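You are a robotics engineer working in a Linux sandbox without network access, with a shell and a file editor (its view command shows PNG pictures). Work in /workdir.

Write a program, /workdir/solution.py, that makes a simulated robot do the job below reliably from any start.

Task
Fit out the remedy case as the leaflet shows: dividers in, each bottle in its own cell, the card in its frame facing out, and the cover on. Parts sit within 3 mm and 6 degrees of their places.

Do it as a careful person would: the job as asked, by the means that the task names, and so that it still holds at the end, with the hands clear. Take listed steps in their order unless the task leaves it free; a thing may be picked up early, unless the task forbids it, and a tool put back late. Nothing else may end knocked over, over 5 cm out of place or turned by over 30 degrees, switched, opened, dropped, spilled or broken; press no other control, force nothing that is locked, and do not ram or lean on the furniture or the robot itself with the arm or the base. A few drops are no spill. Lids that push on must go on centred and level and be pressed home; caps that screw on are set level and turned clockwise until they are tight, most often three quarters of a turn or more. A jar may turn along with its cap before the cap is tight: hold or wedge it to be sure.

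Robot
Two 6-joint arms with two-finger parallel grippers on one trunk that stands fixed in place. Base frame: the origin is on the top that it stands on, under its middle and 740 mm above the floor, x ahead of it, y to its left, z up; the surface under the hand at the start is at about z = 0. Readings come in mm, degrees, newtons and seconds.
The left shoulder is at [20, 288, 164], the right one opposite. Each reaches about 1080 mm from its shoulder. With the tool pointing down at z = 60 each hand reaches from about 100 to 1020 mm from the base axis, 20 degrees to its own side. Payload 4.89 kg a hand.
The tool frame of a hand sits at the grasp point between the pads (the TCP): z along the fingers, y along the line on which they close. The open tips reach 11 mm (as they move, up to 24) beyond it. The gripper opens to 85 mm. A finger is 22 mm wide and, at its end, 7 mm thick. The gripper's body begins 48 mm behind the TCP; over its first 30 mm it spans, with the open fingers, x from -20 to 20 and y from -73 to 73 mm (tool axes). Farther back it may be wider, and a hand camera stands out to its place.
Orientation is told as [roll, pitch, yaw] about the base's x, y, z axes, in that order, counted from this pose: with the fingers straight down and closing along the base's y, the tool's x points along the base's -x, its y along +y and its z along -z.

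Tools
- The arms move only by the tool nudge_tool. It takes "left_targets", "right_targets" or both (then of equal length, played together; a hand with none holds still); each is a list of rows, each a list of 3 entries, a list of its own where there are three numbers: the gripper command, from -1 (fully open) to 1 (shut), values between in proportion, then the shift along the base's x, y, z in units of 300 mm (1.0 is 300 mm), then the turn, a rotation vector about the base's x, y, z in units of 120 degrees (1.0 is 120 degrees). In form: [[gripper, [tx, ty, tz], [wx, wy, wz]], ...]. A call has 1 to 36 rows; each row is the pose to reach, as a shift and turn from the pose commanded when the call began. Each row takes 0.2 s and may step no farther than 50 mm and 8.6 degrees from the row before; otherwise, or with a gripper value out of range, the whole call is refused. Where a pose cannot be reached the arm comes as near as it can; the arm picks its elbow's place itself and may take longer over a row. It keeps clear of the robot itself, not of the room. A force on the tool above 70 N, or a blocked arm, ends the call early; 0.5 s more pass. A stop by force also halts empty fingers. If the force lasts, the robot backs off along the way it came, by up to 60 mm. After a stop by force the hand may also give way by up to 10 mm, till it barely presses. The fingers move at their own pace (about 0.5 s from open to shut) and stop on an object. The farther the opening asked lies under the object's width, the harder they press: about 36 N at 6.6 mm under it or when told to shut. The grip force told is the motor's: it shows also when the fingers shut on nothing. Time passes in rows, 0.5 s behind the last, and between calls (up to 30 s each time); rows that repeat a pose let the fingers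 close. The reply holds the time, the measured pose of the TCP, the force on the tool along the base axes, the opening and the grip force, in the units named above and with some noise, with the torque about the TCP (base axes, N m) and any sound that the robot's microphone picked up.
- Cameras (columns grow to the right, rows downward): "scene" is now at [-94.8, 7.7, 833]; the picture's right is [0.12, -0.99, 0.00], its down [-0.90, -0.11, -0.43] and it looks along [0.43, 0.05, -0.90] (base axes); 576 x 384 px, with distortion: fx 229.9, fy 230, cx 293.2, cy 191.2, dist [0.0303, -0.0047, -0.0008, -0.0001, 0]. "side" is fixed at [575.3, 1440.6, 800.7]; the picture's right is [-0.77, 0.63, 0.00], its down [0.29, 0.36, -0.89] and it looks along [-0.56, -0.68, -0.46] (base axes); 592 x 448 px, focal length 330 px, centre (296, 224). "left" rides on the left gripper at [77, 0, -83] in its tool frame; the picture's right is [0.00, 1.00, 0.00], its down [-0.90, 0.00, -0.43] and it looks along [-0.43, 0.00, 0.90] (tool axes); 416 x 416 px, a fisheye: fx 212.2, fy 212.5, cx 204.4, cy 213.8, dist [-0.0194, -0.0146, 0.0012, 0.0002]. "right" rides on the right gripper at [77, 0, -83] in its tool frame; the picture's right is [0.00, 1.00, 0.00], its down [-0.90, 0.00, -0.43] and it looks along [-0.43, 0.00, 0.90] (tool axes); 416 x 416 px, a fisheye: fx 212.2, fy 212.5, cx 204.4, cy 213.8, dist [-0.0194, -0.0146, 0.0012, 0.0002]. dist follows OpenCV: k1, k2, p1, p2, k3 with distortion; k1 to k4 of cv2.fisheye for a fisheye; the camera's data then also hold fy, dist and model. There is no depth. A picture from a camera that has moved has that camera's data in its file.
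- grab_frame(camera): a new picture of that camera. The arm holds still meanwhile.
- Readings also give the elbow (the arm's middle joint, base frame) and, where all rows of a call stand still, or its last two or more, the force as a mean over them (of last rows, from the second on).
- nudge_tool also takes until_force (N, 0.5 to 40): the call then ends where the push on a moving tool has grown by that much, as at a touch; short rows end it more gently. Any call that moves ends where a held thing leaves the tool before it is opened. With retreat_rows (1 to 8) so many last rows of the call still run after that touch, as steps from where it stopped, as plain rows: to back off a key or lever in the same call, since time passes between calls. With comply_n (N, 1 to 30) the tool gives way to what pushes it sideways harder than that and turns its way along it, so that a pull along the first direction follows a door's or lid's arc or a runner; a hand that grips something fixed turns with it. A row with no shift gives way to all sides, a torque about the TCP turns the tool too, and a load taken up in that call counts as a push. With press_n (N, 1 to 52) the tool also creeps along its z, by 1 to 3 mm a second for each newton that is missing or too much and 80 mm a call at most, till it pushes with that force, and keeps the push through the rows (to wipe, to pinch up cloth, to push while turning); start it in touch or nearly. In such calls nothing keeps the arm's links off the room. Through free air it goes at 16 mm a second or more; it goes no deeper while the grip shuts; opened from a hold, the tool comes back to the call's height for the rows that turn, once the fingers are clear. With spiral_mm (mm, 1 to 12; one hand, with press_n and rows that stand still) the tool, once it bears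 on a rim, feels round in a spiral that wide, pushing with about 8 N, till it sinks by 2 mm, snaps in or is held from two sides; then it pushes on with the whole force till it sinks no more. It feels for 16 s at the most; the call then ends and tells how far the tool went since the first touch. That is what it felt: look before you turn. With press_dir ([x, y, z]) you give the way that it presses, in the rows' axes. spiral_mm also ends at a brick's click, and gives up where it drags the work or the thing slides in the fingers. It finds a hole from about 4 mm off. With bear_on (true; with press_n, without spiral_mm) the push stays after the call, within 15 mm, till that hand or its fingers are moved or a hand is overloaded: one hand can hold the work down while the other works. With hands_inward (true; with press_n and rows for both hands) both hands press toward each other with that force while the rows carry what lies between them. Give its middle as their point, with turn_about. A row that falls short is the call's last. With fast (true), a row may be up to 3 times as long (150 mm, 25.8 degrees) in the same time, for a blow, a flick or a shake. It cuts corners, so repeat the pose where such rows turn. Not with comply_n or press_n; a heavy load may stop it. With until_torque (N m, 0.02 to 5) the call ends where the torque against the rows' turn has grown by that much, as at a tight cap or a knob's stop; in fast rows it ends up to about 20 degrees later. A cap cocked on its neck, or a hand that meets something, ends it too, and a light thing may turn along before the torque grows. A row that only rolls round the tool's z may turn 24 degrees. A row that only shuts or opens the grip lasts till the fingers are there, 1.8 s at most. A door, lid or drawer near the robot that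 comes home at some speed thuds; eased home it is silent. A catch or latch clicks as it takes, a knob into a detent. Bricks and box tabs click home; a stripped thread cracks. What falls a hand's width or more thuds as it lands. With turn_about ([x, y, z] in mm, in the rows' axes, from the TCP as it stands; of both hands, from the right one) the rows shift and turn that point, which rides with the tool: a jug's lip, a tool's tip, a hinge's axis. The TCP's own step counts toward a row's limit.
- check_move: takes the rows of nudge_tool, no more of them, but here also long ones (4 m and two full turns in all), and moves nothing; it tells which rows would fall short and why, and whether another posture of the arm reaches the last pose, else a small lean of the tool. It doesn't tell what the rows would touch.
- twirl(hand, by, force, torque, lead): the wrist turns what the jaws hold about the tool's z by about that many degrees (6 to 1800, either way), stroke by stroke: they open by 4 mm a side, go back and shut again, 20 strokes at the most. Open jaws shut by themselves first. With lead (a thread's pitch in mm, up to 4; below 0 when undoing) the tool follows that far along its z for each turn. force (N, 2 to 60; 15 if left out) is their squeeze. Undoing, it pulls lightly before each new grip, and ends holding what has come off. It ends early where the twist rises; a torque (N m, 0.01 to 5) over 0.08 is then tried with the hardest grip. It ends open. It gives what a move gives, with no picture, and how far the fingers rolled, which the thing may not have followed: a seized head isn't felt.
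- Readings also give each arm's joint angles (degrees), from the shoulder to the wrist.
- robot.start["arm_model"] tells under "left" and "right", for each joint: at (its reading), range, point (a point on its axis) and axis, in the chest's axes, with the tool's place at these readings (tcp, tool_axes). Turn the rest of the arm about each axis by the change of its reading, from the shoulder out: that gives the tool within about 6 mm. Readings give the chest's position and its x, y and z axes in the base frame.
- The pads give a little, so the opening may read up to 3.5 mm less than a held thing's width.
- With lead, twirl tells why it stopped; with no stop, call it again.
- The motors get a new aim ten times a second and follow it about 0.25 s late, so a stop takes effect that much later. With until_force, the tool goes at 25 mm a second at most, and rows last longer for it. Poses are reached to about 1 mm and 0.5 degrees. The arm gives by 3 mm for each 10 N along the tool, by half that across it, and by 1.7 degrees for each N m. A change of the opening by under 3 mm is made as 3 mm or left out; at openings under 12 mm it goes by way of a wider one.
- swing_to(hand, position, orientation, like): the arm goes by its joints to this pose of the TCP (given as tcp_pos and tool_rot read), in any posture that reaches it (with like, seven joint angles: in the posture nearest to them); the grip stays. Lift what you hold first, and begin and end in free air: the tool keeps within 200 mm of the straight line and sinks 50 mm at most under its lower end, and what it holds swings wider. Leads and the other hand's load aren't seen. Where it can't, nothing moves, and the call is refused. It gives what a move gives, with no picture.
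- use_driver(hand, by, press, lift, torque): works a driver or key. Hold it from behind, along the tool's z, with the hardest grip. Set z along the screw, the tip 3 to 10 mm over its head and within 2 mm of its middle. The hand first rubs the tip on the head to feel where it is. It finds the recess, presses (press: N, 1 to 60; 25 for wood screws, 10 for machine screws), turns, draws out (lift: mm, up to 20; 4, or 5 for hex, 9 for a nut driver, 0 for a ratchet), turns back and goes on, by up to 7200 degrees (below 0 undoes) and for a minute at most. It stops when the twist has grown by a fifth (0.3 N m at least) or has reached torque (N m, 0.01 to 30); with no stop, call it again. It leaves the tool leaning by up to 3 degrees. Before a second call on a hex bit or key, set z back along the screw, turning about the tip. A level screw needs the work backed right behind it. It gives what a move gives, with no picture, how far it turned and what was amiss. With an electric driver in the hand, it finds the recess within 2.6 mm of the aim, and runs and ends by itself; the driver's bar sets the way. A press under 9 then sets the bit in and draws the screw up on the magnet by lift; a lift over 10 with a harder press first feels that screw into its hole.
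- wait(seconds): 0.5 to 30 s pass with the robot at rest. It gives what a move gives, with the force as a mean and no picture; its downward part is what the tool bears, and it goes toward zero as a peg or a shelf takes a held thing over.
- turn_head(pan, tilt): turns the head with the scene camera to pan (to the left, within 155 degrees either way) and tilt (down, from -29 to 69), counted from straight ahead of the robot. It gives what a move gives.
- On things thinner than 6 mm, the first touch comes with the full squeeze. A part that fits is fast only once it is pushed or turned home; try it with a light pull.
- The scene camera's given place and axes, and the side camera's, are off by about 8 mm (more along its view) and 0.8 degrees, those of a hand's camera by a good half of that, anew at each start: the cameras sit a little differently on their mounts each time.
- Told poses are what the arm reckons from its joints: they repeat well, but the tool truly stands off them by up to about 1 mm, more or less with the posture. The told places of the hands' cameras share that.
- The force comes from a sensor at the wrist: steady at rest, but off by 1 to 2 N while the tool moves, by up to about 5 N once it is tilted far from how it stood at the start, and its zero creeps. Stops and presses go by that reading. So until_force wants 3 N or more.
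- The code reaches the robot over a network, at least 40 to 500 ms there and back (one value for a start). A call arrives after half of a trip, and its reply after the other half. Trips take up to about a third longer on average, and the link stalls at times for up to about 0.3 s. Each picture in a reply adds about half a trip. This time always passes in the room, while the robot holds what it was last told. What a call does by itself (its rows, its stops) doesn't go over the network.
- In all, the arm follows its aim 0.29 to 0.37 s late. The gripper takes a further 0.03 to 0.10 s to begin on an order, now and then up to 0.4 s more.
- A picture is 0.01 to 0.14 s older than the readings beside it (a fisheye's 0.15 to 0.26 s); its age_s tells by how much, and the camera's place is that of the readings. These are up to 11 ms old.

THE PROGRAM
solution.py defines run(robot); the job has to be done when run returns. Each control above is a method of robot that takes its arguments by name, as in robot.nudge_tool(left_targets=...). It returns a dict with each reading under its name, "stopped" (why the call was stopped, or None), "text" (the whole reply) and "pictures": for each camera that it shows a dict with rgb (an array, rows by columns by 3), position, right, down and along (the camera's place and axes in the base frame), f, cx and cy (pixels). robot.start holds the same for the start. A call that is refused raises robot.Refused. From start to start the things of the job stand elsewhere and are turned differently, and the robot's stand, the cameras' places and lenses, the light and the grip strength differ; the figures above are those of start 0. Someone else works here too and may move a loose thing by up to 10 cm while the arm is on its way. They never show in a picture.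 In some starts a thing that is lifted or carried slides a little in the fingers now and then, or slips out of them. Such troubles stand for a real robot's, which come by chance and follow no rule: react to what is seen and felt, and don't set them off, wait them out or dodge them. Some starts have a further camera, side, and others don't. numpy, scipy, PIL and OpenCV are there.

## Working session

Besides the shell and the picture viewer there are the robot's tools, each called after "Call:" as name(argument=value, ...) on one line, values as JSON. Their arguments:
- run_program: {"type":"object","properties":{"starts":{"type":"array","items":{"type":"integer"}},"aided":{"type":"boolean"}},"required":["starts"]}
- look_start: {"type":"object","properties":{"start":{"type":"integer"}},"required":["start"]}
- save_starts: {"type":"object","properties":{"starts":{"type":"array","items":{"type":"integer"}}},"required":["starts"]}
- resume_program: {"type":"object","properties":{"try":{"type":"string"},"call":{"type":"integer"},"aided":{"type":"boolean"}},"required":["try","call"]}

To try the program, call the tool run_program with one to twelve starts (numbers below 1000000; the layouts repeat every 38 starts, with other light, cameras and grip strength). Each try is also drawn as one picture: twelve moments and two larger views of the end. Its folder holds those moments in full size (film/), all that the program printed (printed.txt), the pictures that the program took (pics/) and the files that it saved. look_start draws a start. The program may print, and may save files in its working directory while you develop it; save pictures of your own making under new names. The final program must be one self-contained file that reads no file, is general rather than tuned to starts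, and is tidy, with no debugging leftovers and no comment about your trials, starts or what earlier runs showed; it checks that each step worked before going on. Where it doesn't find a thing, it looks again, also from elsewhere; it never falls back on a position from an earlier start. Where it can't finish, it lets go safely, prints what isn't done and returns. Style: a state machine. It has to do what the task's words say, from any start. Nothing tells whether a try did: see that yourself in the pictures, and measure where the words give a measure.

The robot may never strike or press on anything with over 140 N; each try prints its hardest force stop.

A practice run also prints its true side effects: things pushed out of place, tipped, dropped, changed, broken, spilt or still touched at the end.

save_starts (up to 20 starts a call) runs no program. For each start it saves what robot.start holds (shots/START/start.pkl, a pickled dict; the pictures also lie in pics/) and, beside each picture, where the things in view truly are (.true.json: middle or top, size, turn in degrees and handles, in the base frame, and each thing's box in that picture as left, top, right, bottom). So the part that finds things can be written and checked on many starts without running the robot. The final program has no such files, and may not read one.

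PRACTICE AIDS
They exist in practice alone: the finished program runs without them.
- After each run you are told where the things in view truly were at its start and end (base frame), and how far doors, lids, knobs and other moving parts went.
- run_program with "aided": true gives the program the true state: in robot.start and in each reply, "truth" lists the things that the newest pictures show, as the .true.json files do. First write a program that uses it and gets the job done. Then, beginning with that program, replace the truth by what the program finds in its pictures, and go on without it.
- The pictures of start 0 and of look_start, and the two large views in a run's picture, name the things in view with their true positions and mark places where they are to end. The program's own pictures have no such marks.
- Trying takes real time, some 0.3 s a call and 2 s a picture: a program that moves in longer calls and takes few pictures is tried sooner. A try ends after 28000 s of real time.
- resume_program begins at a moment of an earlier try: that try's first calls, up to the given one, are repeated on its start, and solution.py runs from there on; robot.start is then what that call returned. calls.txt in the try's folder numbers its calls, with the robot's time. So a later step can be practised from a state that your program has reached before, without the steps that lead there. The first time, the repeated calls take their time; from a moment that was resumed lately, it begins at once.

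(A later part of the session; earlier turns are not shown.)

```bash
cd /workdir; cat src/f_scene.py
```

```text
# ---------------------------------------------------------------- what stands where

ROBOT_BODY = [(Lathe([(48, 0, 110)]), frame()), (Solid([(-100, 76, -24, 24, 100, 120)]), frame()),
              (Lathe([(26, 0, 760)]), frame(-5, 0, 100, pitch=-7)),
              (Lathe([(80, 0, 240)]), frame(60, 420)), (Lathe([(80, 0, 240)]), frame(60, -420))]


def level(pose, z):
    return frame(*pose[:2, 3], z, yaw_of(pose))


def covers(pose, place, half_x, half_y):
    """Whether a place lies over the rectangle round a pose."""
    return pose is not None and (abs(apply(inv(pose), place)[:2]) < (half_x, half_y)).all()


def aligned(pose, reference):
    """The pose, or the same after a half turn, whichever is turned more like the reference."""
    return pose if abs(wrap(yaw_of(pose) - yaw_of(reference))) < 90 else pose @ frame(yaw=180)


def fit_in_slot(views, part, pose):
    """Fits a flat part that stands in a slot, in which it may lean a little."""
    freedom = (3, 3, 0, 5, 0, 1.5)
    fit = fit_model(views, part.looks, pose, freedom, (4, 2))
    if fit.quality > 0.8:
        return fit
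    return best_fit(views, part.looks, [pose @ frame(roll=lean) for lean in (0, -8, 8)], freedom)


def rate_rack(views, rack, racked):
    """How well every one of the parts shows in a rack at this pose."""
    qualities = []
    for part in racked:
        others = [(other.body, rack @ other.in_rack) for other in racked if other is not part]
        fit = fit_in_slot([view.behind(others) for view in views], part, rack @ part.in_rack)
        qualities.append(max(fit.quality, 0.15) if fit.count >= 15 else 0.5)
    return gmean(qualities)


class Scene:
    """The poses of all things as last seen; None for those whose place isn't known."""

    def __init__(self):
        self.parts = make_parts()
        self.bottles = [part for part in self.parts if part.is_bottle]
        self.card, self.cover = self.parts[-2:]
        self.case = self.rack = self.leaflet = None

    def placed_parts(self, but=None):
        return [(part.body, part.pose) for part in self.parts if part is not but and part.pose is not None]

    def obstacles(self, but=None):
        things = [(CASE_BODY, self.case), (RACK_BODY, self.rack), (LEAFLET_BODY, self.leaflet)]
        return ROBOT_BODY + [(body, pose) for body, pose in things if pose is not None] + self.placed_parts(but)

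    def screened(self, view, hidden):
        """The view, knowing of the things that may stand in front of the hidden parts."""
        things = [(part.body, part.pose) for part in self.parts if part.pose is not None and part not in hidden]
        if self.case is not None and all(part.is_bottle for part in hidden) and hidden:
            things.append((CASE_BLOCK, self.case))
        near = [(body, pose) for body, pose in things + ROBOT_BODY[:3] if norm(pose[:2, 3] - view.origin[:2]) < 330]
        return view.behind(near + [(LEAFLET_BODY, self.leaflet)])

    def is_free(self, place):
        """Whether a loose part could stand there on the table."""
        behind_leaflet = None if self.leaflet is None else frame(*self.leaflet[:3, 3]) @ frame(200)
        return (on_work_area(place) and norm(place[:2]) > 55 and not covers(self.case, place, 104, 82)
                and not covers(behind_leaflet, place, 205, LEAFLET_WIDTH / 2))

    def move_case(self, pose):
        if self.case is not None:
            for part in self.parts:
                if part.fitted:
                    part.pose = pose @ inv(self.case) @ part.pose
        self.case = pose

    def fit_case(self, views, guesses=None, **options):
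        """Fits the case to the pictures; without guesses it is looked for all over them."""
        dividers = [part for part in self.parts if part.fitted and part.kind == "divider"]
        model = Solid(case_boxes() + [box for part in dividers for box in moved_boxes(part.boxes, part.home)])
        views = [self.screened(view, dividers) for view in views]
        if guesses is None:
            guesses = [guess if self.case is None else aligned(guess, self.case) for guess in guess_case(views)]
        return best_fit(views, [model], guesses, **options)

    def see_case(self, views):
        """Measures the case, and looks for it if it isn't where it was."""
        fits = [] if self.case is None else [self.fit_case(views, [self.case], searches=(5, 2, 2))]
        if not fits or fits[0].quality < 0.6:
            fits += [self.fit_case(views, [fit.pose]) for fit in fits] + [self.fit_case(views)]
        fit = max(fits, key=lambda fit: fit.merit)
        if fit.merit > 0.42:
            self.move_case(fit.pose)
        return fit.merit > 0.42

    def see_rack(self, views):
        """Measures the rack by the parts that stand in it, and looks for it if it has been moved."""
        racked = [part for part in self.parts if part.in_rack is not None]
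        model = Solid(RACK_BOXES + [box for part in racked for box in moved_boxes(part.boxes, part.in_rack)])
        views = [self.screened(view, racked) for view in views]
        rating, rack = 0.0, None
        if self.rack is not None:
            rack = fit_model(views, [model], self.rack).pose
            rating = rate_rack(views, rack, racked) + 0.05
        if rating < 0.88:
            bars = [(part.body.low.min(), part.body.high[:, 0].max(), *[part.in_rack[1, 3]] * 2) for part in racked]
            guesses = [guess for guess in guess_by_bars(views, bars, RACK_Z + DIVIDER_HEIGHT, 6)
                       if self.is_free(guess[:3, 3])]
            if self.rack is not None:
                guesses = [guess for guess in guesses if gap_between(guess, self.rack) < 160
                           and abs(wrap(yaw_of(guess) - yaw_of(self.rack))) < 60]
            fits = heapq.nlargest(3, (fit_model(views, [model], guess) for guess in guesses), key=lambda fit: fit.merit)
            rating, rack = max([(rating, rack)] + [(rate_rack(views, fit.pose, racked), fit.pose) for fit in fits],
                               key=lambda entry: entry[0])
        if rating > 0.35:
            self.rack = rack
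            for part in racked:
                part.pose = rack @ part.in_rack
        return rating > 0.35

    def see_cover(self, views):
        cover = self.cover
        views = [self.screened(view, [cover]) for view in views]
        fits = [find_cover(views, cover, 0, self.is_free)]
        if cover.origin is not None:
            fits.append(find_cover(views, cover, LINER_Z - 3, lambda place: covers(self.case, place, 80, 60)))
        fit = max(fits, key=lambda fit: fit.merit)
        cover.pose = None if fit.quality < 0.3 else fit.pose if cover.pose is None else aligned(fit.pose, cover.pose)
        return cover.pose is not None

    def is_vacant(self, place, part=None):
        """Whether a bottle could stand there, with all other things where they are known to be."""
        others = [other.pose[:2, 3] for other in self.bottles if other.pose is not None and other is not part]
        return (self.is_free(place) and not covers(self.cover.pose, place, 100, 78)
                and all(norm(place[:2] - other) > 28 for other in others))

    def doubt(self, part):
        """Forgets where a bottle on the table is, so that it is looked for afresh."""
        if part.is_bottle and self.is_free(part.pose[:3, 3]):
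            part.pose = None

    def see_bottles(self, views, rests):
        """Looks over the table for the bottles whose places aren't known."""
        views = [self.screened(view, []) for view in views]
        for colour in COLOURS:
            missing = [part for part in self.bottles if part.colour == colour and part.pose is None]
            if missing:
                found = spot_bottles(views, colour, [part.kind for part in missing], self.is_vacant, rests)
                for part in missing:
                    part.pose = found.get(part.kind)

    def see_fallen(self, views, part):
        """Looks for a bottle that has fallen onto the case or into one of its cells."""
        views = [self.screened(view, [part]) for view in views]
        found = spot_bottles(views, part.colour, [part.kind], lambda place: covers(self.case, place, 140, 120), AT_CASE)
        part.pose = settle_bottle(views, part.body, found[part.kind]) if found else None

    def follow_bottles(self, view, centre):
        """Keeps up with the loose bottles round a pose, should one of them have been moved."""
        for part in self.bottles:
            if part.fitted or part.pose is None or gap_between(part.pose, centre) > 160:
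                continue
            if match_bottle(self.screened(view, [part]), part.body, part.pose, 4)[0] < 0.3:
                def allowed(place):
                    return norm(place[:2] - part.pose[:2, 3]) < 130 and self.is_vacant(place, part)

                rests = (STANDING, LYING) if is_lying(part.pose) else (STANDING,)
                part.pose = spot_bottles([view], part.colour, [part.kind], allowed, rests, 7).get(part.kind, part.pose)

    def see_bottle(self, view, part):
        """Measures a bottle from close by, making sure of its kind."""
        view = self.screened(view, [part])
        matches = {kind: slide_bottle(view, Lathe(PROFILES[kind], part.colour), part.pose) for kind in PROFILES}
        kind = max(matches, key=lambda name: matches[name][0])
        agreement, pose = matches[kind]
        is_seen = agreement > (0.3 if part.tries < 4 else 0.15)
        if kind != part.kind or not is_seen:
            part.pose = None
        if is_seen:
            owner = next(other for other in self.bottles if other.kind == kind and other.colour == part.colour)
            if not owner.fitted:
                freedom = (0, 3, 3, 3, 0, 0) if is_lying(pose) else (5, 5, 0, 0, 0, 0)
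                owner.pose = fit_model([view], owner.looks, pose, freedom, (3, 2)).pose
        return part.pose is not None

    def see_part(self, views, part):
        """Measures a part before it is taken; the first view is from right above it."""
        self.follow_bottles(views[0], part.pose)
        if part.is_bottle:
            return self.see_bottle(views[0], part)
        if part is self.cover:
            return self.see_cover(views)
        if part.in_rack is not None and not self.see_rack(views):
            return False
        views = [self.screened(view, [part]) for view in views]
        if part.may_lean:
            guesses = [part.pose @ frame(along, roll=lean) for along in (0, -10, 10) for lean in (0, -25, 25)]
            fit = best_fit(views, part.looks, guesses, (3, 2, 2, 8, 0, 1.5))
        else:
            shifts = (0, -6, 6) if part is self.card else (0,)
            fit = max((fit_in_slot(views, part, part.pose @ frame(along)) for along in shifts),
                      key=lambda fit: fit.merit - gap_between(part.pose, fit.pose) / 300)
        part.pose = level(fit.pose, part.pose[2, 3])
        return fit.quality > 0.4

    def offset_in_case(self, views, part):
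        """How far a bottle or divider is from its place in the case; infinity if it isn't seen there."""
        views = [self.screened(view, [part]) for view in views]
        pose = home = self.case @ part.home
        if part.is_bottle:
            matches = [slide_bottle(view, part.body, home, (5, 2)) for view in views]
            agreement, pose = max(matches, key=lambda match: match[0])
        fit = fit_model(views, part.looks, pose, (3, 3, 0, 0, 0, 0), (3, 2))
        if (agreement if part.is_bottle else fit.quality) < 0.4:
            part.pose = None
            return np.inf
        part.pose = fit.pose
        return gap_between(home, fit.pose)
```

```bash
cd /workdir; cat src/g_job.py
```

```text
# ---------------------------------------------------------------- the job

TRAVEL_Z = 130.0                # hand and load stay above this on their way
CRUISE_Z = TRAVEL_Z + 30        # the height of an empty hand's TCP on its way
SAG = 40.0                      # how far a part may have slid down and still hang in the fingers
# Where the hand waits beside a part's place so that the camera sees past the part.
LOOKOUTS = {"divider": [(14, 0), (0, 0)], "cover": [(120, 0), (120, 50), (120, -50), (90, 0), (160, 0)]}
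FINGER_GAP = {"divider": 17, "card": 14, "cover": 24}
BOTTLE_FINGER_GAP, LEAN_FINGER_GAP = 16, 17
# How far a part may sit off in the fingers, along and about its own axes.
HOLD_FREEDOM = {"divider": (4, 0.3, 0, 0, 0, 0.3), "card": (0.4, 0.3, 0, 0, 0, 0.3), "cover": (3, 3, 0, 0, 0, 2)}
BOTTLE_HOLD_FREEDOM = (4, 0.3, 0, 0, 0, 0)
PITCHES = (0, 10, 17, 24, 31, 38, 45, -10, -20, -30)
# A lying bottle is taken at a slant (yaw, pitch), so that the hand slants the other way to stand it up.
# Where there is no room for that, it is taken from above and laid down elsewhere first.
LYING_GRIPS = ((0, -45), (0, -55), (180, 55), (0, -35), (0, -90), (180, 90), (0, -70))
LEAST_ROOM, AMPLE_ROOM, STAND_ROOM = 2.5, 10.0, 35.0
SHOULDER_ROOM = 230.0           # how far the hand at work stays from the middle of the idle shoulder
RACK_HOLD, RACK_OPENING, RACK_SHIFT = frame(0, 50, 28), 76, 40.0
MOST_TRIES = 12
MOST_OFFSET = 2.1               # a bottle that is farther from the middle of its cell is set again


class Step(Enum):
    SURVEY = auto()
    CHOOSE = auto()
    APPROACH = auto()
    SEARCH = auto()
    MAKE_ROOM = auto()
    GRASP = auto()
    CARRY = auto()
    INSERT = auto()
    RELEASE = auto()
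    CHECK = auto()
    INSPECT = auto()
    SET_ASIDE = auto()
    RECOVER = auto()
    FINISH = auto()
    DONE = auto()


def hold_on(part, yaw, pitch):
    """The pose of a hand that holds a part, in the part's frame."""
    hold = frame(yaw=yaw, pitch=pitch) @ frame(z=tip_depth(part.width) - 7)
    return raised(hold, part.tips_z + 7 * np.cos(np.radians(pitch)) + 11 * abs(np.sin(np.radians(pitch))))


def opening_for(part):
    return round(part.width + FINGER_GAP.get(part.kind, BOTTLE_FINGER_GAP))


def opening_to_take(part):
    return opening_for(part) + LEAN_FINGER_GAP * part.may_lean


def at_least(pose, z):
    return raised(pose, max(z - pose[2, 3], 0))


def lookouts(part, hand):
    return [shifted(hand, apply(frame(yaw=yaw_of(hand)), [*aside, 0])) for aside in LOOKOUTS.get(part.kind, [(0, 0)])]


def by_rows(stages):
    """The values for each row of a move; each stage gives its number of rows and the values at its end."""
    table = np.array(stages, float)
    marks = np.cumsum(table[:, 0])
    return np.array([np.interp(np.arange(marks[-1] + 1), marks, column) for column in table.T[1:]]).T


class Job:
    def __init__(self, robot):
        self.arms = [Arm(robot, "left"), Arm(robot, "right")]
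        self.scene = Scene()
        self.arm = self.arms[0]     # the arm at work
        self.part = None            # the part that is being fitted
        self.hold = None            # the hand's pose in that part's frame
        self.goal = None            # where that part goes, in the case's frame
        self.is_direct = True       # whether it goes there without being stood somewhere else first
        self.holding = self.is_mapped = self.is_inspected = False
        self.surveys = 0

    def run(self):
        step = Step.SURVEY
        while step is not Step.DONE:
            step = getattr(self, step.name.lower())()

    # ------------------------------------------------------------ moving about

    def other(self, arm):
        return self.arms[arm is self.arms[0]]

    def room(self, arm, pose, opening, but=None):
        """How far a hand at a pose, with its wrist, is from all things but one."""
        obstacles = self.scene.obstacles(but)
        room = clearance(WRIST_BODY, arm.wrist(pose), obstacles, AMPLE_ROOM) if tilt_of(pose) > 25 else AMPLE_ROOM
        return min(room, clearance(hand_body(round(opening)), pose, obstacles, AMPLE_ROOM))

    def is_passable(self, arm, pose, hold=None):
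        """Whether an arm clears all things at a pose; with a hold, it has the part in its fingers."""
        part = None if hold is None else self.part
        shoulder = arm.shoulder(pose)
        if part:
            shoulders = [shoulder] + [self.other(arm).shoulder(self.other(arm).aim)] * self.holding
            obstacles = (self.scene.obstacles(part) + [(SHOULDER_SPACE, each) for each in shoulders]
                         + [(BASE_SPACE, frame(*each.base)) for each in self.arms])
            if clearance(part.body, pose @ inv(hold), obstacles, AMPLE_ROOM) < LEAST_ROOM:
                return False
        return (arm.posture(pose)[0] > LEAST_REACH - 4
                and self.room(arm, pose, part.width if part else arm.width, part) >= LEAST_ROOM
                and clearance(SHOULDER_BODY, shoulder, self.scene.placed_parts(part), AMPLE_ROOM) > 0)

    def ways(self, arm, start, end, hold=None, bulges=(0, 60, -60, 130)):
        for bulge in bulges:
            way = arm.arc(start, end, bulge)
            if all(self.is_passable(arm, pose, hold) for pose in way):
                yield way
            if len(way) == 1:
                break

    def lead(self, arm, goal, beyond=()):
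        """Leads a hand over everything to a pose, if it can go on from there to the poses beyond."""
        hold = self.hold if self.holding and arm is self.arm else None
        height = TRAVEL_Z + (24 if hold is None else hold[2, 3])
        is_near = gap_between(arm.aim, goal) < 12 and norm(turn_between(arm.aim, goal)) < 8
        start, end = (arm.aim, goal) if is_near else (at_least(arm.aim, height), at_least(goal, height))
        for way in self.ways(arm, start, end, hold):
            keys = [start, *thinned(way, 16), goal]
            if arm.can_follow([*keys, *beyond]):
                return arm.follow([start, *way, goal])
            meets_other_arm = arm.meets_other_arm
            if beyond and arm.can_follow(keys):
                arm.meets_other_arm = meets_other_arm
                break
        return False

    def park(self, arm, places=(), enough=np.inf):
        """Lifts an arm out of the way, with its shoulder turned far enough from the places. True if it moved."""
        def distance(pose):
            middle = apply(arm.shoulder(pose), SHOULDER_MIDDLE)
            return min([enough] + [norm((middle - place)[:2]) for place in places])

        headings = [max(arm.side * arm.posture(arm.aim)[1], 0)] + [0, 45, 94, 130, 165] * self.is_mapped
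        for pose in sorted(map(arm.parked, headings), key=distance, reverse=True):
            if gap_between(arm.aim, pose) < 15:
                return False
            if self.lead(arm, pose):
                return True
        return False

    def travel(self, arm, goal, beyond=()):
        """Leads a hand to a pose with the other arm out of its way."""
        poses = [goal, *beyond] + [arm.aim] * self.holding
        places = [apply(pose, [0, 0, z]) for pose in poses for z in (0, WRIST_HEIGHT)]
        if self.holding:
            self.part.pose = arm.aim @ inv(self.hold)
        self.park(self.other(arm), places, SHOULDER_ROOM)
        self.arm, arm.meets_other_arm = arm, False
        if self.lead(arm, goal, beyond):
            return True
        may_be_in_way = arm.meets_other_arm or self.holding
        return may_be_in_way and self.park(self.other(arm), places) and self.lead(arm, goal, beyond)

    def snaps_from(self, arm, poses):
        return (arm.snap() for pose in poses if arm.reaches(pose) and self.travel(arm, pose))

    # ------------------------------------------------------------ getting to know the table

    def overview(self, arm, attempt):
        """Pictures of an arm's half of the table; each attempt takes them from other places."""
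        near, far = (330, 110) if arm.side > 0 else (-280, -80)
        shift = (-50, 0, 50)[attempt % 3]
        return self.snaps_from(arm, [frame(330, near + shift, 330, pitch=10), frame(470, near + shift, 300),
                                     frame(470, far + shift, 300), frame(330, far + shift, 330, pitch=10)])

    def calibrate(self, arm):
        """Learns how a camera sits on its hand from three sides of the case."""
        centre = self.scene.case[:2, 3]
        heading = arm.posture(frame(*centre))[1]
        poses = [frame(*centre, z, heading + turn) @ frame(60)
                 for turn, z in ((-100, 155), (0, 230), (100, 155), (50, 170), (-50, 170))]
        shots = list(itertools.islice(self.snaps_from(arm, poses), 3))
        if len(shots) < 2:
            return False
        views = [arm.view(shot) for shot in shots]
        fit = fit_model(views, [Solid(case_boxes())], self.scene.case, ON_TABLE, (10, 6, 3, 2, 2), (5, 5, 5, 1, 1, 1))
        if fit.quality < 0.8:
            self.scene.case = self.scene.fit_case(views).pose
            return False
        arm.mount = arm.mount @ fit.mount
        sides = [fit.pose, fit.pose @ frame(yaw=180)]
        self.scene.case = self.scene.fit_case([arm.view(shot) for shot in shots], sides, searches=(2,)).pose
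        return True

    def survey(self):
        scene, shots = self.scene, []
        self.surveys += 1
        for arm in self.arms:
            own = list(self.overview(arm, self.surveys))
            arm.table_colour = np.median([picture["rgb"][40:220, 90:326] for picture, *_ in own], (0, 1, 2))
            shots += [(arm, shot) for shot in own]
        views = [arm.view(shot) for arm, shot in shots]
        scene.leaflet = find_leaflet(views)
        scene.case = scene.fit_case(views).pose
        if not all(any(self.calibrate(arm) for _ in range(3)) for arm in self.arms[::-1]):
            return Step.SURVEY if self.surveys < 3 else Step.FINISH
        views = [arm.view(shot) for arm, shot in shots]
        scene.see_cover(views)
        scene.see_rack(views)
        scene.see_bottles(views, (STANDING,))
        self.is_mapped = True
        return Step.CHOOSE

    def search(self):
        """Looks over the whole table again."""
        scene = self.scene
        views = [arm.view(shot) for arm in self.arms for shot in self.overview(arm, self.part.tries + 1)]
        scene.see_case(views)
        if self.part.is_bottle:
            scene.see_bottles(views, (STANDING, LYING))
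            if self.part.pose is None and self.part.origin is not None:
                scene.see_fallen(views, self.part)
            self.part.delays += self.part.pose is None and self.part.tries > 2
        elif self.part is scene.cover:
            scene.see_cover(views)
        elif self.part.in_rack is not None:
            scene.see_rack(views)
        return Step.CHOOSE

    # ------------------------------------------------------------ taking a part

    def choose(self):
        """Takes the parts in their order; a bottle that is hemmed in or hidden waits until the others are gone."""
        waiting = [part for part in self.scene.parts if not part.fitted]
        if not waiting:
            return Step.FINISH
        bottles = itertools.takewhile(lambda part: part.is_bottle, waiting)
        self.part = min(bottles, key=lambda part: part.delays, default=waiting[0])
        if self.part is self.scene.card and not self.is_inspected:
            return Step.INSPECT
        self.part.tries += 1
        if self.part.tries > MOST_TRIES:
            return Step.FINISH
        return Step.SEARCH if self.part.pose is None else Step.APPROACH

    def last_pose(self, goal, hold):
        """The hand's pose as it lets the part go; the card has to sink the last bit by itself."""
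        hand = self.scene.case @ goal @ hold
        return raised(hand, max(LINER_Z + 3 - tips_z(hand), 0)) if self.part is self.scene.card else hand

    def goals(self, arm, hold):
        """The part's possible poses in the case's frame, the best for this arm and hold first."""
        part, rated = self.part, []
        for yaw in part.home_yaws:
            goal = part.home @ frame(yaw=yaw)
            hand = self.last_pose(goal, hold)
            if arm.reaches(hand, slack=3 * self.holding):
                room = self.room(arm, hand, opening_for(part) - 4, part)
                if room >= (0.3 if self.holding else 1.8):
                    turning = norm(turn_between(arm.aim, hand)) / 200 + abs(arm.posture(hand)[2]) / 100
                    rated.append((turning - room, goal))
        return [goal for _, goal in sorted(rated, key=lambda entry: entry[0])]

    def stands(self, arm, hold):
        """Poses on free and handy spots of the table at which the arm can stand a bottle, or else lay it."""
        part, obstacles = self.part, self.scene.obstacles(self.part)
        rest, holds = frame(), [hold]
        if tilt_of(hold) > 60:
            rest = frame(z=part.body.radii[0], pitch=90) @ frame(z=-45)
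            holds.append(hold_on(part, *LYING_GRIPS[0]))

        def is_clear(pose):
            return clearance(part.body, pose, obstacles, STAND_ROOM) >= STAND_ROOM

        def is_handy(hand):
            return arm.reaches(hand) and self.room(arm, hand, opening_for(part), part) >= AMPLE_ROOM

        places = grid_points(range(200, 440, 40), range(-280, 300, 40), (0,))
        for place in sorted(places, key=lambda place: norm(place - (340, arm.side * 200, 0))):
            if is_clear(frame(*place)):
                poses = sorted((frame(*place, yaw) @ rest for yaw in ANY_YAW),
                               key=lambda pose: abs(arm.posture(pose @ hold)[2]))
                yield from itertools.islice((pose for pose in poses[:12:2]
                                             if is_clear(pose) and all(is_handy(pose @ each) for each in holds)), 1)

    def endings(self, arm, hold):
        """The best two poses at which the hand can let the part go."""
        if self.is_direct:
            return [self.last_pose(goal, hold) for goal in self.goals(arm, hold)[:2]]
        return [pose @ hold for pose in itertools.islice(self.stands(arm, hold), 2)]

    def grips(self, arm):
        """The holds by which an arm can take the part and bring it on, the best first.

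        Each comes with its cost and the hand's poses on the way.
        """
        part, queue = self.part, []
        pitches = (0,) if part is self.scene.cover else PITCHES
        options = LYING_GRIPS if is_lying(part.pose) else itertools.product(part.grip_yaws, pitches)
        for index, (yaw, pitch) in enumerate(options):
            hold = hold_on(part, yaw, pitch)
            radius, _, twist = arm.posture(part.pose @ hold)
            if arm.reaches(part.pose @ hold):
                slant = index if is_lying(part.pose) else max(pitch / 8, -pitch / 4)
                cost = abs(twist) / 60 + slant + 3 * (arm is not self.arm) + max(radius - 700, 0) / 30
                heapq.heappush(queue, (cost, index, False, hold))
< truncated lines 307-385 >
...)

    def is_gripped(self):
        """Whether the fingers are as far apart as the part is wide where they should hold it."""
        return abs(self.arm.width - self.part.width + 0.5) < (1.0 if self.part.width < 6 else 4)

    def grasp(self):
        arm, part = self.arm, self.part
        hand = part.pose @ self.hold
        above = raised(hand, apply(part.pose, part.body.edges[0])[:, 2].max() + 8 - tips_z(hand))
        is_above = arm.follow([raised(hand, arm.aim[2, 3] - hand[2, 3]), above], 25, 0)
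        if is_above and arm.follow([hand], 5, until_force=6):
            arm.set_opening(0)
            if self.is_gripped():
                self.holding, part.origin = True, part.pose
                self.hold = inv(part.pose) @ shifted(hand, [0, 0, arm.pose[2, 3] - hand[2, 3]])
                self.see_hold(arm.look(), may_have_slid=False)
                return Step.CARRY if self.is_direct else Step.SET_ASIDE
            arm.set_opening(opening_to_take(part))
        self.rise()
        if part.tries > 1:
            self.scene.doubt(part)
        return Step.CHOOSE

    def lift(self, extra=0):
        self.arm.follow([at_least(self.arm.aim, TRAVEL_Z + self.hold[2, 3] + extra)], step=15)

    # ------------------------------------------------------------ putting it in

    def see_hold(self, view, may_have_slid=True):
        """Measures how the part sits in the fingers, given how deep it sits."""
        part, hand = self.part, self.arm.pose
        freedom = HOLD_FREEDOM.get(part.kind, BOTTLE_HOLD_FREEDOM)
        fit = max((fit_model([view], part.looks, hand @ inv(self.hold), freedom, searches)
                   for searches in [(3, 2)] + [(18, 9, 4, 2)] * may_have_slid), key=lambda fit: fit.quality)
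        if fit.quality > 0.3:
            self.hold = inv(fit.pose) @ hand
        part.pose = hand @ inv(self.hold)

    def hand_at(self, z, along=0.0, across=0.0, **turns):
        """The hand's pose that has the part over its place, with the middle of its foot at height z."""
        return self.scene.case @ self.goal @ frame(along, across, z - self.goal[2, 3], **turns) @ self.hold

    def foot_z(self):
        return (self.arm.pose @ inv(self.hold))[2, 3]

    def hover(self):
        """Brings the part over its place in the case."""
        for goal in self.goals(self.arm, self.hold):
            self.goal = goal
            hand = self.hand_at(TRAVEL_Z)
            for lookout in lookouts(self.part, hand):
                if self.is_gripped() and self.travel(self.arm, lookout, [hand, self.last_pose(goal, self.hold)]):
                    return self.is_gripped()
        return False

    def carry(self):
        arm, scene = self.arm, self.scene
        self.lift()
        for _ in range(4):
            case = scene.case
            if not self.hover():
                break
            self.part.pose = arm.pose @ inv(self.hold)
            if not scene.see_case([arm.look()]):
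                break
            if gap_between(case, scene.case) < 4:
                return Step.INSERT
        return Step.SET_ASIDE if self.is_held() else Step.RECOVER

    def insert(self):
        part = self.part
        seats = {"divider": self.seat_divider, "card": self.seat_card, "cover": self.seat_cover}
        seated = seats.get(part.kind, self.seat_bottle)()
        if not self.is_held():
            return Step.RECOVER
        if seated:
            return Step.RELEASE
        part.tries += 1
        return Step.CARRY if part.kind in ("divider", "card") and part.tries <= MOST_TRIES else Step.SET_ASIDE

    def set_down(self, place, force):
        """Lowers the part from above to a pose until it meets something; gives how high above it that was."""
        hand = place @ self.hold
        self.arm.follow([raised(hand, self.arm.aim[2, 3] - hand[2, 3])])
        heights = np.r_[np.arange(self.arm.aim[2, 3] - hand[2, 3], 6, -5), np.arange(6, -6, -1.2)]
        self.arm.follow([raised(hand, height) for height in heights], until_force=force)
        return self.arm.pose[2, 3] - hand[2, 3]

    def seat_bottle(self):
        return -4.5 < self.set_down(self.scene.case @ self.goal, 3.5) < 22

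    def gauge_hold(self, rim_z):
        """Learns from the part's resting on a rim how far it has slid in the fingers."""
        z = self.foot_z()
        if abs(z - rim_z) > 10 or not self.is_held():
            return False
        may_have_risen = self.part.kind == "divider"
        resting = level(self.arm.pose @ inv(self.hold), rim_z if may_have_risen else min(rim_z, z + 1))
        self.hold = inv(resting) @ self.arm.pose
        return True

    def rest_on_rim(self, rim_z, offsets, force):
        """Sets a flat part down on the case's rim beside its place, to learn how deep it sits in the fingers.

        A firm push also sets it level. Then the part and the case are measured again.
        """
        arm = self.arm
        for across in sorted(offsets, key=abs):
            above = self.hand_at(LINER_Z + 14, across=across)
            if self.is_passable(arm, above, self.hold) and arm.can_follow([above, raised(above, -20)]):
                break
        else:
            return False
        arm.follow([raised(above, 25), above])
        arm.follow([self.hand_at(rim_z - 12, across=across)], 1.5, until_force=force)
        if not self.gauge_hold(rim_z):
            return False
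        arm.follow([self.hand_at(LINER_Z + 5, across=across), self.hand_at(LINER_Z + 5)], 20, 2)
        view = arm.look()
        self.see_hold(view)
        return self.scene.see_case([view])

    def feel_for(self, top_z, depth, shifts, force):
        """Tries the part at shifts (along, across) from its place until it goes below the rim at top_z."""
        for shift in shifts:
            self.arm.follow([at_least(self.arm.aim, self.hand_at(top_z + 3)[2, 3]), self.hand_at(top_z + 3, *shift)])
            self.arm.follow([self.hand_at(top_z - depth - 2, *shift)], 1, until_force=force)
            if self.foot_z() < top_z - depth or not self.is_held():
                self.hold = frame(*shift) @ self.hold
                return True
        return False

    def seat_card(self):
        shifts = sorted(grid_points(np.arange(-5, 6) * 1.2, np.arange(-3, 4) * 0.55, (0,))[:, :2].tolist(),
                        key=lambda shift: np.hypot(shift[0] / 2.5, shift[1]))
        if not self.rest_on_rim(WALL_Z, [-71 - FRAME_Y], 3):
            return False
        if not self.feel_for(FRAME_TOP_Z, 3, shifts[:25 * self.part.tries], 3):
            return False
        last = self.last_pose(self.goal, self.hold)
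        self.arm.follow([last], 1.5, until_force=7)
        return self.arm.pose[2, 3] < last[2, 3] + 3

    def sway_down(self, stages, side, sway, force):
        """Eases a flat part down between its guides, swaying across so that it drops into them.

        Each stage gives its rows, the heights of the part's two ends and its shift toward the first end,
        which lies on the given side.
        """
        length = np.ptp(self.part.body.edges[0][:, 0])
        poses = [self.hand_at((first + second) / 2, side * along, sway * np.sin(row * np.pi / 4),
                              pitch=side * np.degrees((second - first) / length))
                 for row, (first, second, along) in enumerate(by_rows(stages))]
        self.arm.follow(poses[:1])
        return self.arm.follow(poses[1:], settle=2, until_force=force)

    def seat_divider(self):
        """Dips one end below the wall's top and pushes it against the wall, so that the other end clears."""
        rims = apply(inv(self.goal), [(87.8, 65.8, 0), (-87.8, -65.8, 0)])[:, 1]
        if not self.rest_on_rim(LINER_Z, rims, 14):
            return False
        free = self.arm.force[2]
        side, stroke = 1 if self.part.tries % 2 else -1, 1 if self.part.tries < 3 else 2
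        stages = [(0, 50, 55, -1.5), (12, 46, 51, -1.5), (12, 42, 45.5, -1.5), (12, 36.5, 43, -1.5),
                  (4, 36, 43, 1.8), (16, 35, 35, 2.6)]
        if not self.sway_down(np.multiply(stages, (1, 1, 1, stroke)), side, 1.5, 8) or self.arm.force[2] - free > 1.4:
            return False
        self.scene.move_case(self.scene.case @ self.goal @ frame(side * (2.6 * stroke - 0.5)) @ inv(self.goal))
        z = self.foot_z() + 1
        self.sway_down([(0, z, z, 0), (24, FLOOR_Z - 6, FLOOR_Z - 6, 0)], side, 0.6, 9)
        return self.foot_z() < FLOOR_Z + 2

    def seat_cover(self):
        """Hooks one corner of the cover over the liner, draws it tight and lets the other corners down."""
        arm = self.arm
        arm.follow([self.hand_at(TRAVEL_Z - 5)])
        arm.follow([self.hand_at(LINER_Z + 14)], 5, until_force=5)
        arm.follow([self.hand_at(LINER_Z + 12, yaw=2.5), self.hand_at(LINER_Z - 12, yaw=2.5)], 1.5, until_force=18)
        if not self.gauge_hold(LINER_Z):
            return False
        self.see_hold(arm.look())
        # Rows, height, the corner's dip, the shift toward that corner and the sway.
        stages = [(0, 57, 6, 2.5, 0), (8, 49, 6, 2.5, 0), (8, 49, 6, -2, 0.8), (24, 42.5, 0, -2, 1.2),
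                  (4, 42, 0, -1, 0)]
        for side in (1, -1, 1, -1):
            poses = [self.hand_at(z, side * shift, side * shift, yaw=sway * np.sin(row * np.pi / 4),
                                  pitch=side * np.degrees(dip / 180), roll=-side * np.degrees(dip / 136))
                     for row, (z, dip, shift, sway) in enumerate(by_rows(stages))]
            arm.follow([at_least(arm.aim, poses[0][2, 3]), poses[0]])
            arm.follow(poses[1:], until_force=15)
            arm.follow([raised(arm.aim, WALL_Z - 9 - self.foot_z())], 1, until_force=20)
            if self.foot_z() < WALL_Z + 1.5 or not self.is_held():
                return True
        return False

    def let_go(self):
        arm, part = self.arm, self.part
        arm.set_opening(opening_for(part) - 4)
        self.holding = False
        arm.follow([raised(arm.aim, 8), raised(arm.aim, 24), at_least(raised(arm.aim, 34), CRUISE_Z)])

    def release(self):
        part = self.part
        part.pose, part.in_rack = self.scene.case @ self.goal, None
        self.let_go()
        return Step.CHECK

    def set_aside(self):
        """Stands the part where it was taken from, or a bottle on a free spot; failing that, where it is."""
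        arm, part = self.arm, self.part
        self.lift(SAG)
        places = itertools.chain([part.origin] * self.is_direct, self.stands(arm, self.hold) if part.is_bottle else [])
        for place in itertools.islice(places, 12):
            hand = place @ self.hold
            if not self.is_held() or self.travel(arm, at_least(hand, arm.aim[2, 3]), [hand]):
                break
        else:
            place = raised(arm.pose @ inv(self.hold), part.origin[2, 3] - self.foot_z())
        if not self.is_held():
            return Step.RECOVER
        self.set_down(place, 4)
        part.pose = place
        self.let_go()
        return Step.SEARCH if self.is_direct else Step.CHOOSE

    def recover(self):
        """The part has slipped out of the fingers. If that was over its place, it may have fallen home."""
        arm, part = self.arm, self.part
        home = self.scene.case @ part.home
        is_over_home = covers(home, (arm.pose @ inv(self.hold))[:3, 3], 15, 15)
        self.holding, part.pose = False, home if is_over_home else None
        arm.set_opening(opening_for(part) - 4)
        self.rise()
        return Step.CHECK if is_over_home else Step.CHOOSE

    # ------------------------------------------------------------ checking

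    def feel_top(self, top, depth, force):
        """Comes down on the part with shut fingers, to a depth below where its top belongs; gives how high it is."""
        arm = self.arm
        start = arm.aim
        arm.set_opening(0)
        heights = np.r_[np.arange(min(44, tips_z(start) - top), 10, -5), np.linspace(10, -depth, 10 + depth)]
        poses = [raised(start, top + height - tips_z(start)) for height in heights]
        arm.follow(poses[:1])
        arm.follow(poses[1:], until_force=force)
        excess = tips_z(arm.pose) - top
        arm.follow([raised(start, 10)])
        return excess

    def is_seen_home(self):
        views = [self.arm.look()]
        return self.scene.see_case(views) and self.scene.offset_in_case(views, self.part) < 4

    def is_divider_home(self):
        """From above it doesn't show if an end has stayed up, so that is felt."""
        if not self.is_seen_home():
            return False
        divider, excess = self.part, self.feel_top(WALL_Z, 1, 6)
        divider.pose, divider.in_rack = raised(divider.pose, max(excess, 0)), None
        return excess < 3

    def is_card_home(self):
        card = self.part
        if self.feel_top(FRAME_FLOOR_Z + CARD_HEIGHT, -2, 5) > 3:
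            return False
        poses = [level(card.pose, CRUISE_Z) @ frame(0, -out, 0, 90 + turn)
                 for out in (30, 70, 0) for turn in (0, 40, -40, 80, -80)]
        band = apply(card.home, grid_points(range(-20, 21, 4), (-1,), (35, 37, 39)))
        for arm in sorted(self.arms, key=lambda arm: arm is not self.arm):
            for view in map(arm.view, self.snaps_from(arm, poses)):
                self.scene.see_case([view])
                greenness, share = view.mean_over("is green", apply(self.scene.case, band))
                if share > 0.5:
                    card.pose = self.scene.case @ card.home @ frame(yaw=0 if greenness > 0.15 else 180)
                    return greenness > 0.15
        return True

    def is_cover_home(self):
        return abs(self.feel_top(WALL_Z + KNOB_TOP, 8, 25)) < 2

    def check(self):
        part = self.part
        checks = {"divider": self.is_divider_home, "card": self.is_card_home, "cover": self.is_cover_home}
        part.fitted = checks.get(part.kind, self.is_seen_home)()
        if part.fitted:
            part.in_rack = None
        self.is_inspected &= not part.is_bottle
        return Step.CHOOSE

    def inspect(self):
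        """Measures all bottles from two sides, and takes up again those that are off."""
        arm, scene = self.arm, self.scene
        heading = arm.posture(scene.case)[1]
        poses = [frame(*scene.case[:2, 3], 190, heading + turn) @ frame(60) for turn in (90, -90, 0, 140, -140)]
        views = [arm.view(shot) for shot in itertools.islice(self.snaps_from(arm, poses), 2)]
        if views and scene.see_case(views):
            for part in scene.bottles:
                part.fitted = scene.offset_in_case(views, part) < (MOST_OFFSET if part.tries < 3 else 3)
        self.is_inspected = True
        return Step.CHOOSE

    def finish(self):
        for arm in self.arms:
            self.park(arm)
        missing = [part.name for part in self.scene.parts if not part.fitted]
        print("Not done: " + ", ".join(missing) if missing else "The case is fitted out.")
        return Step.DONE


def run(robot):
    Job(robot).run()
```

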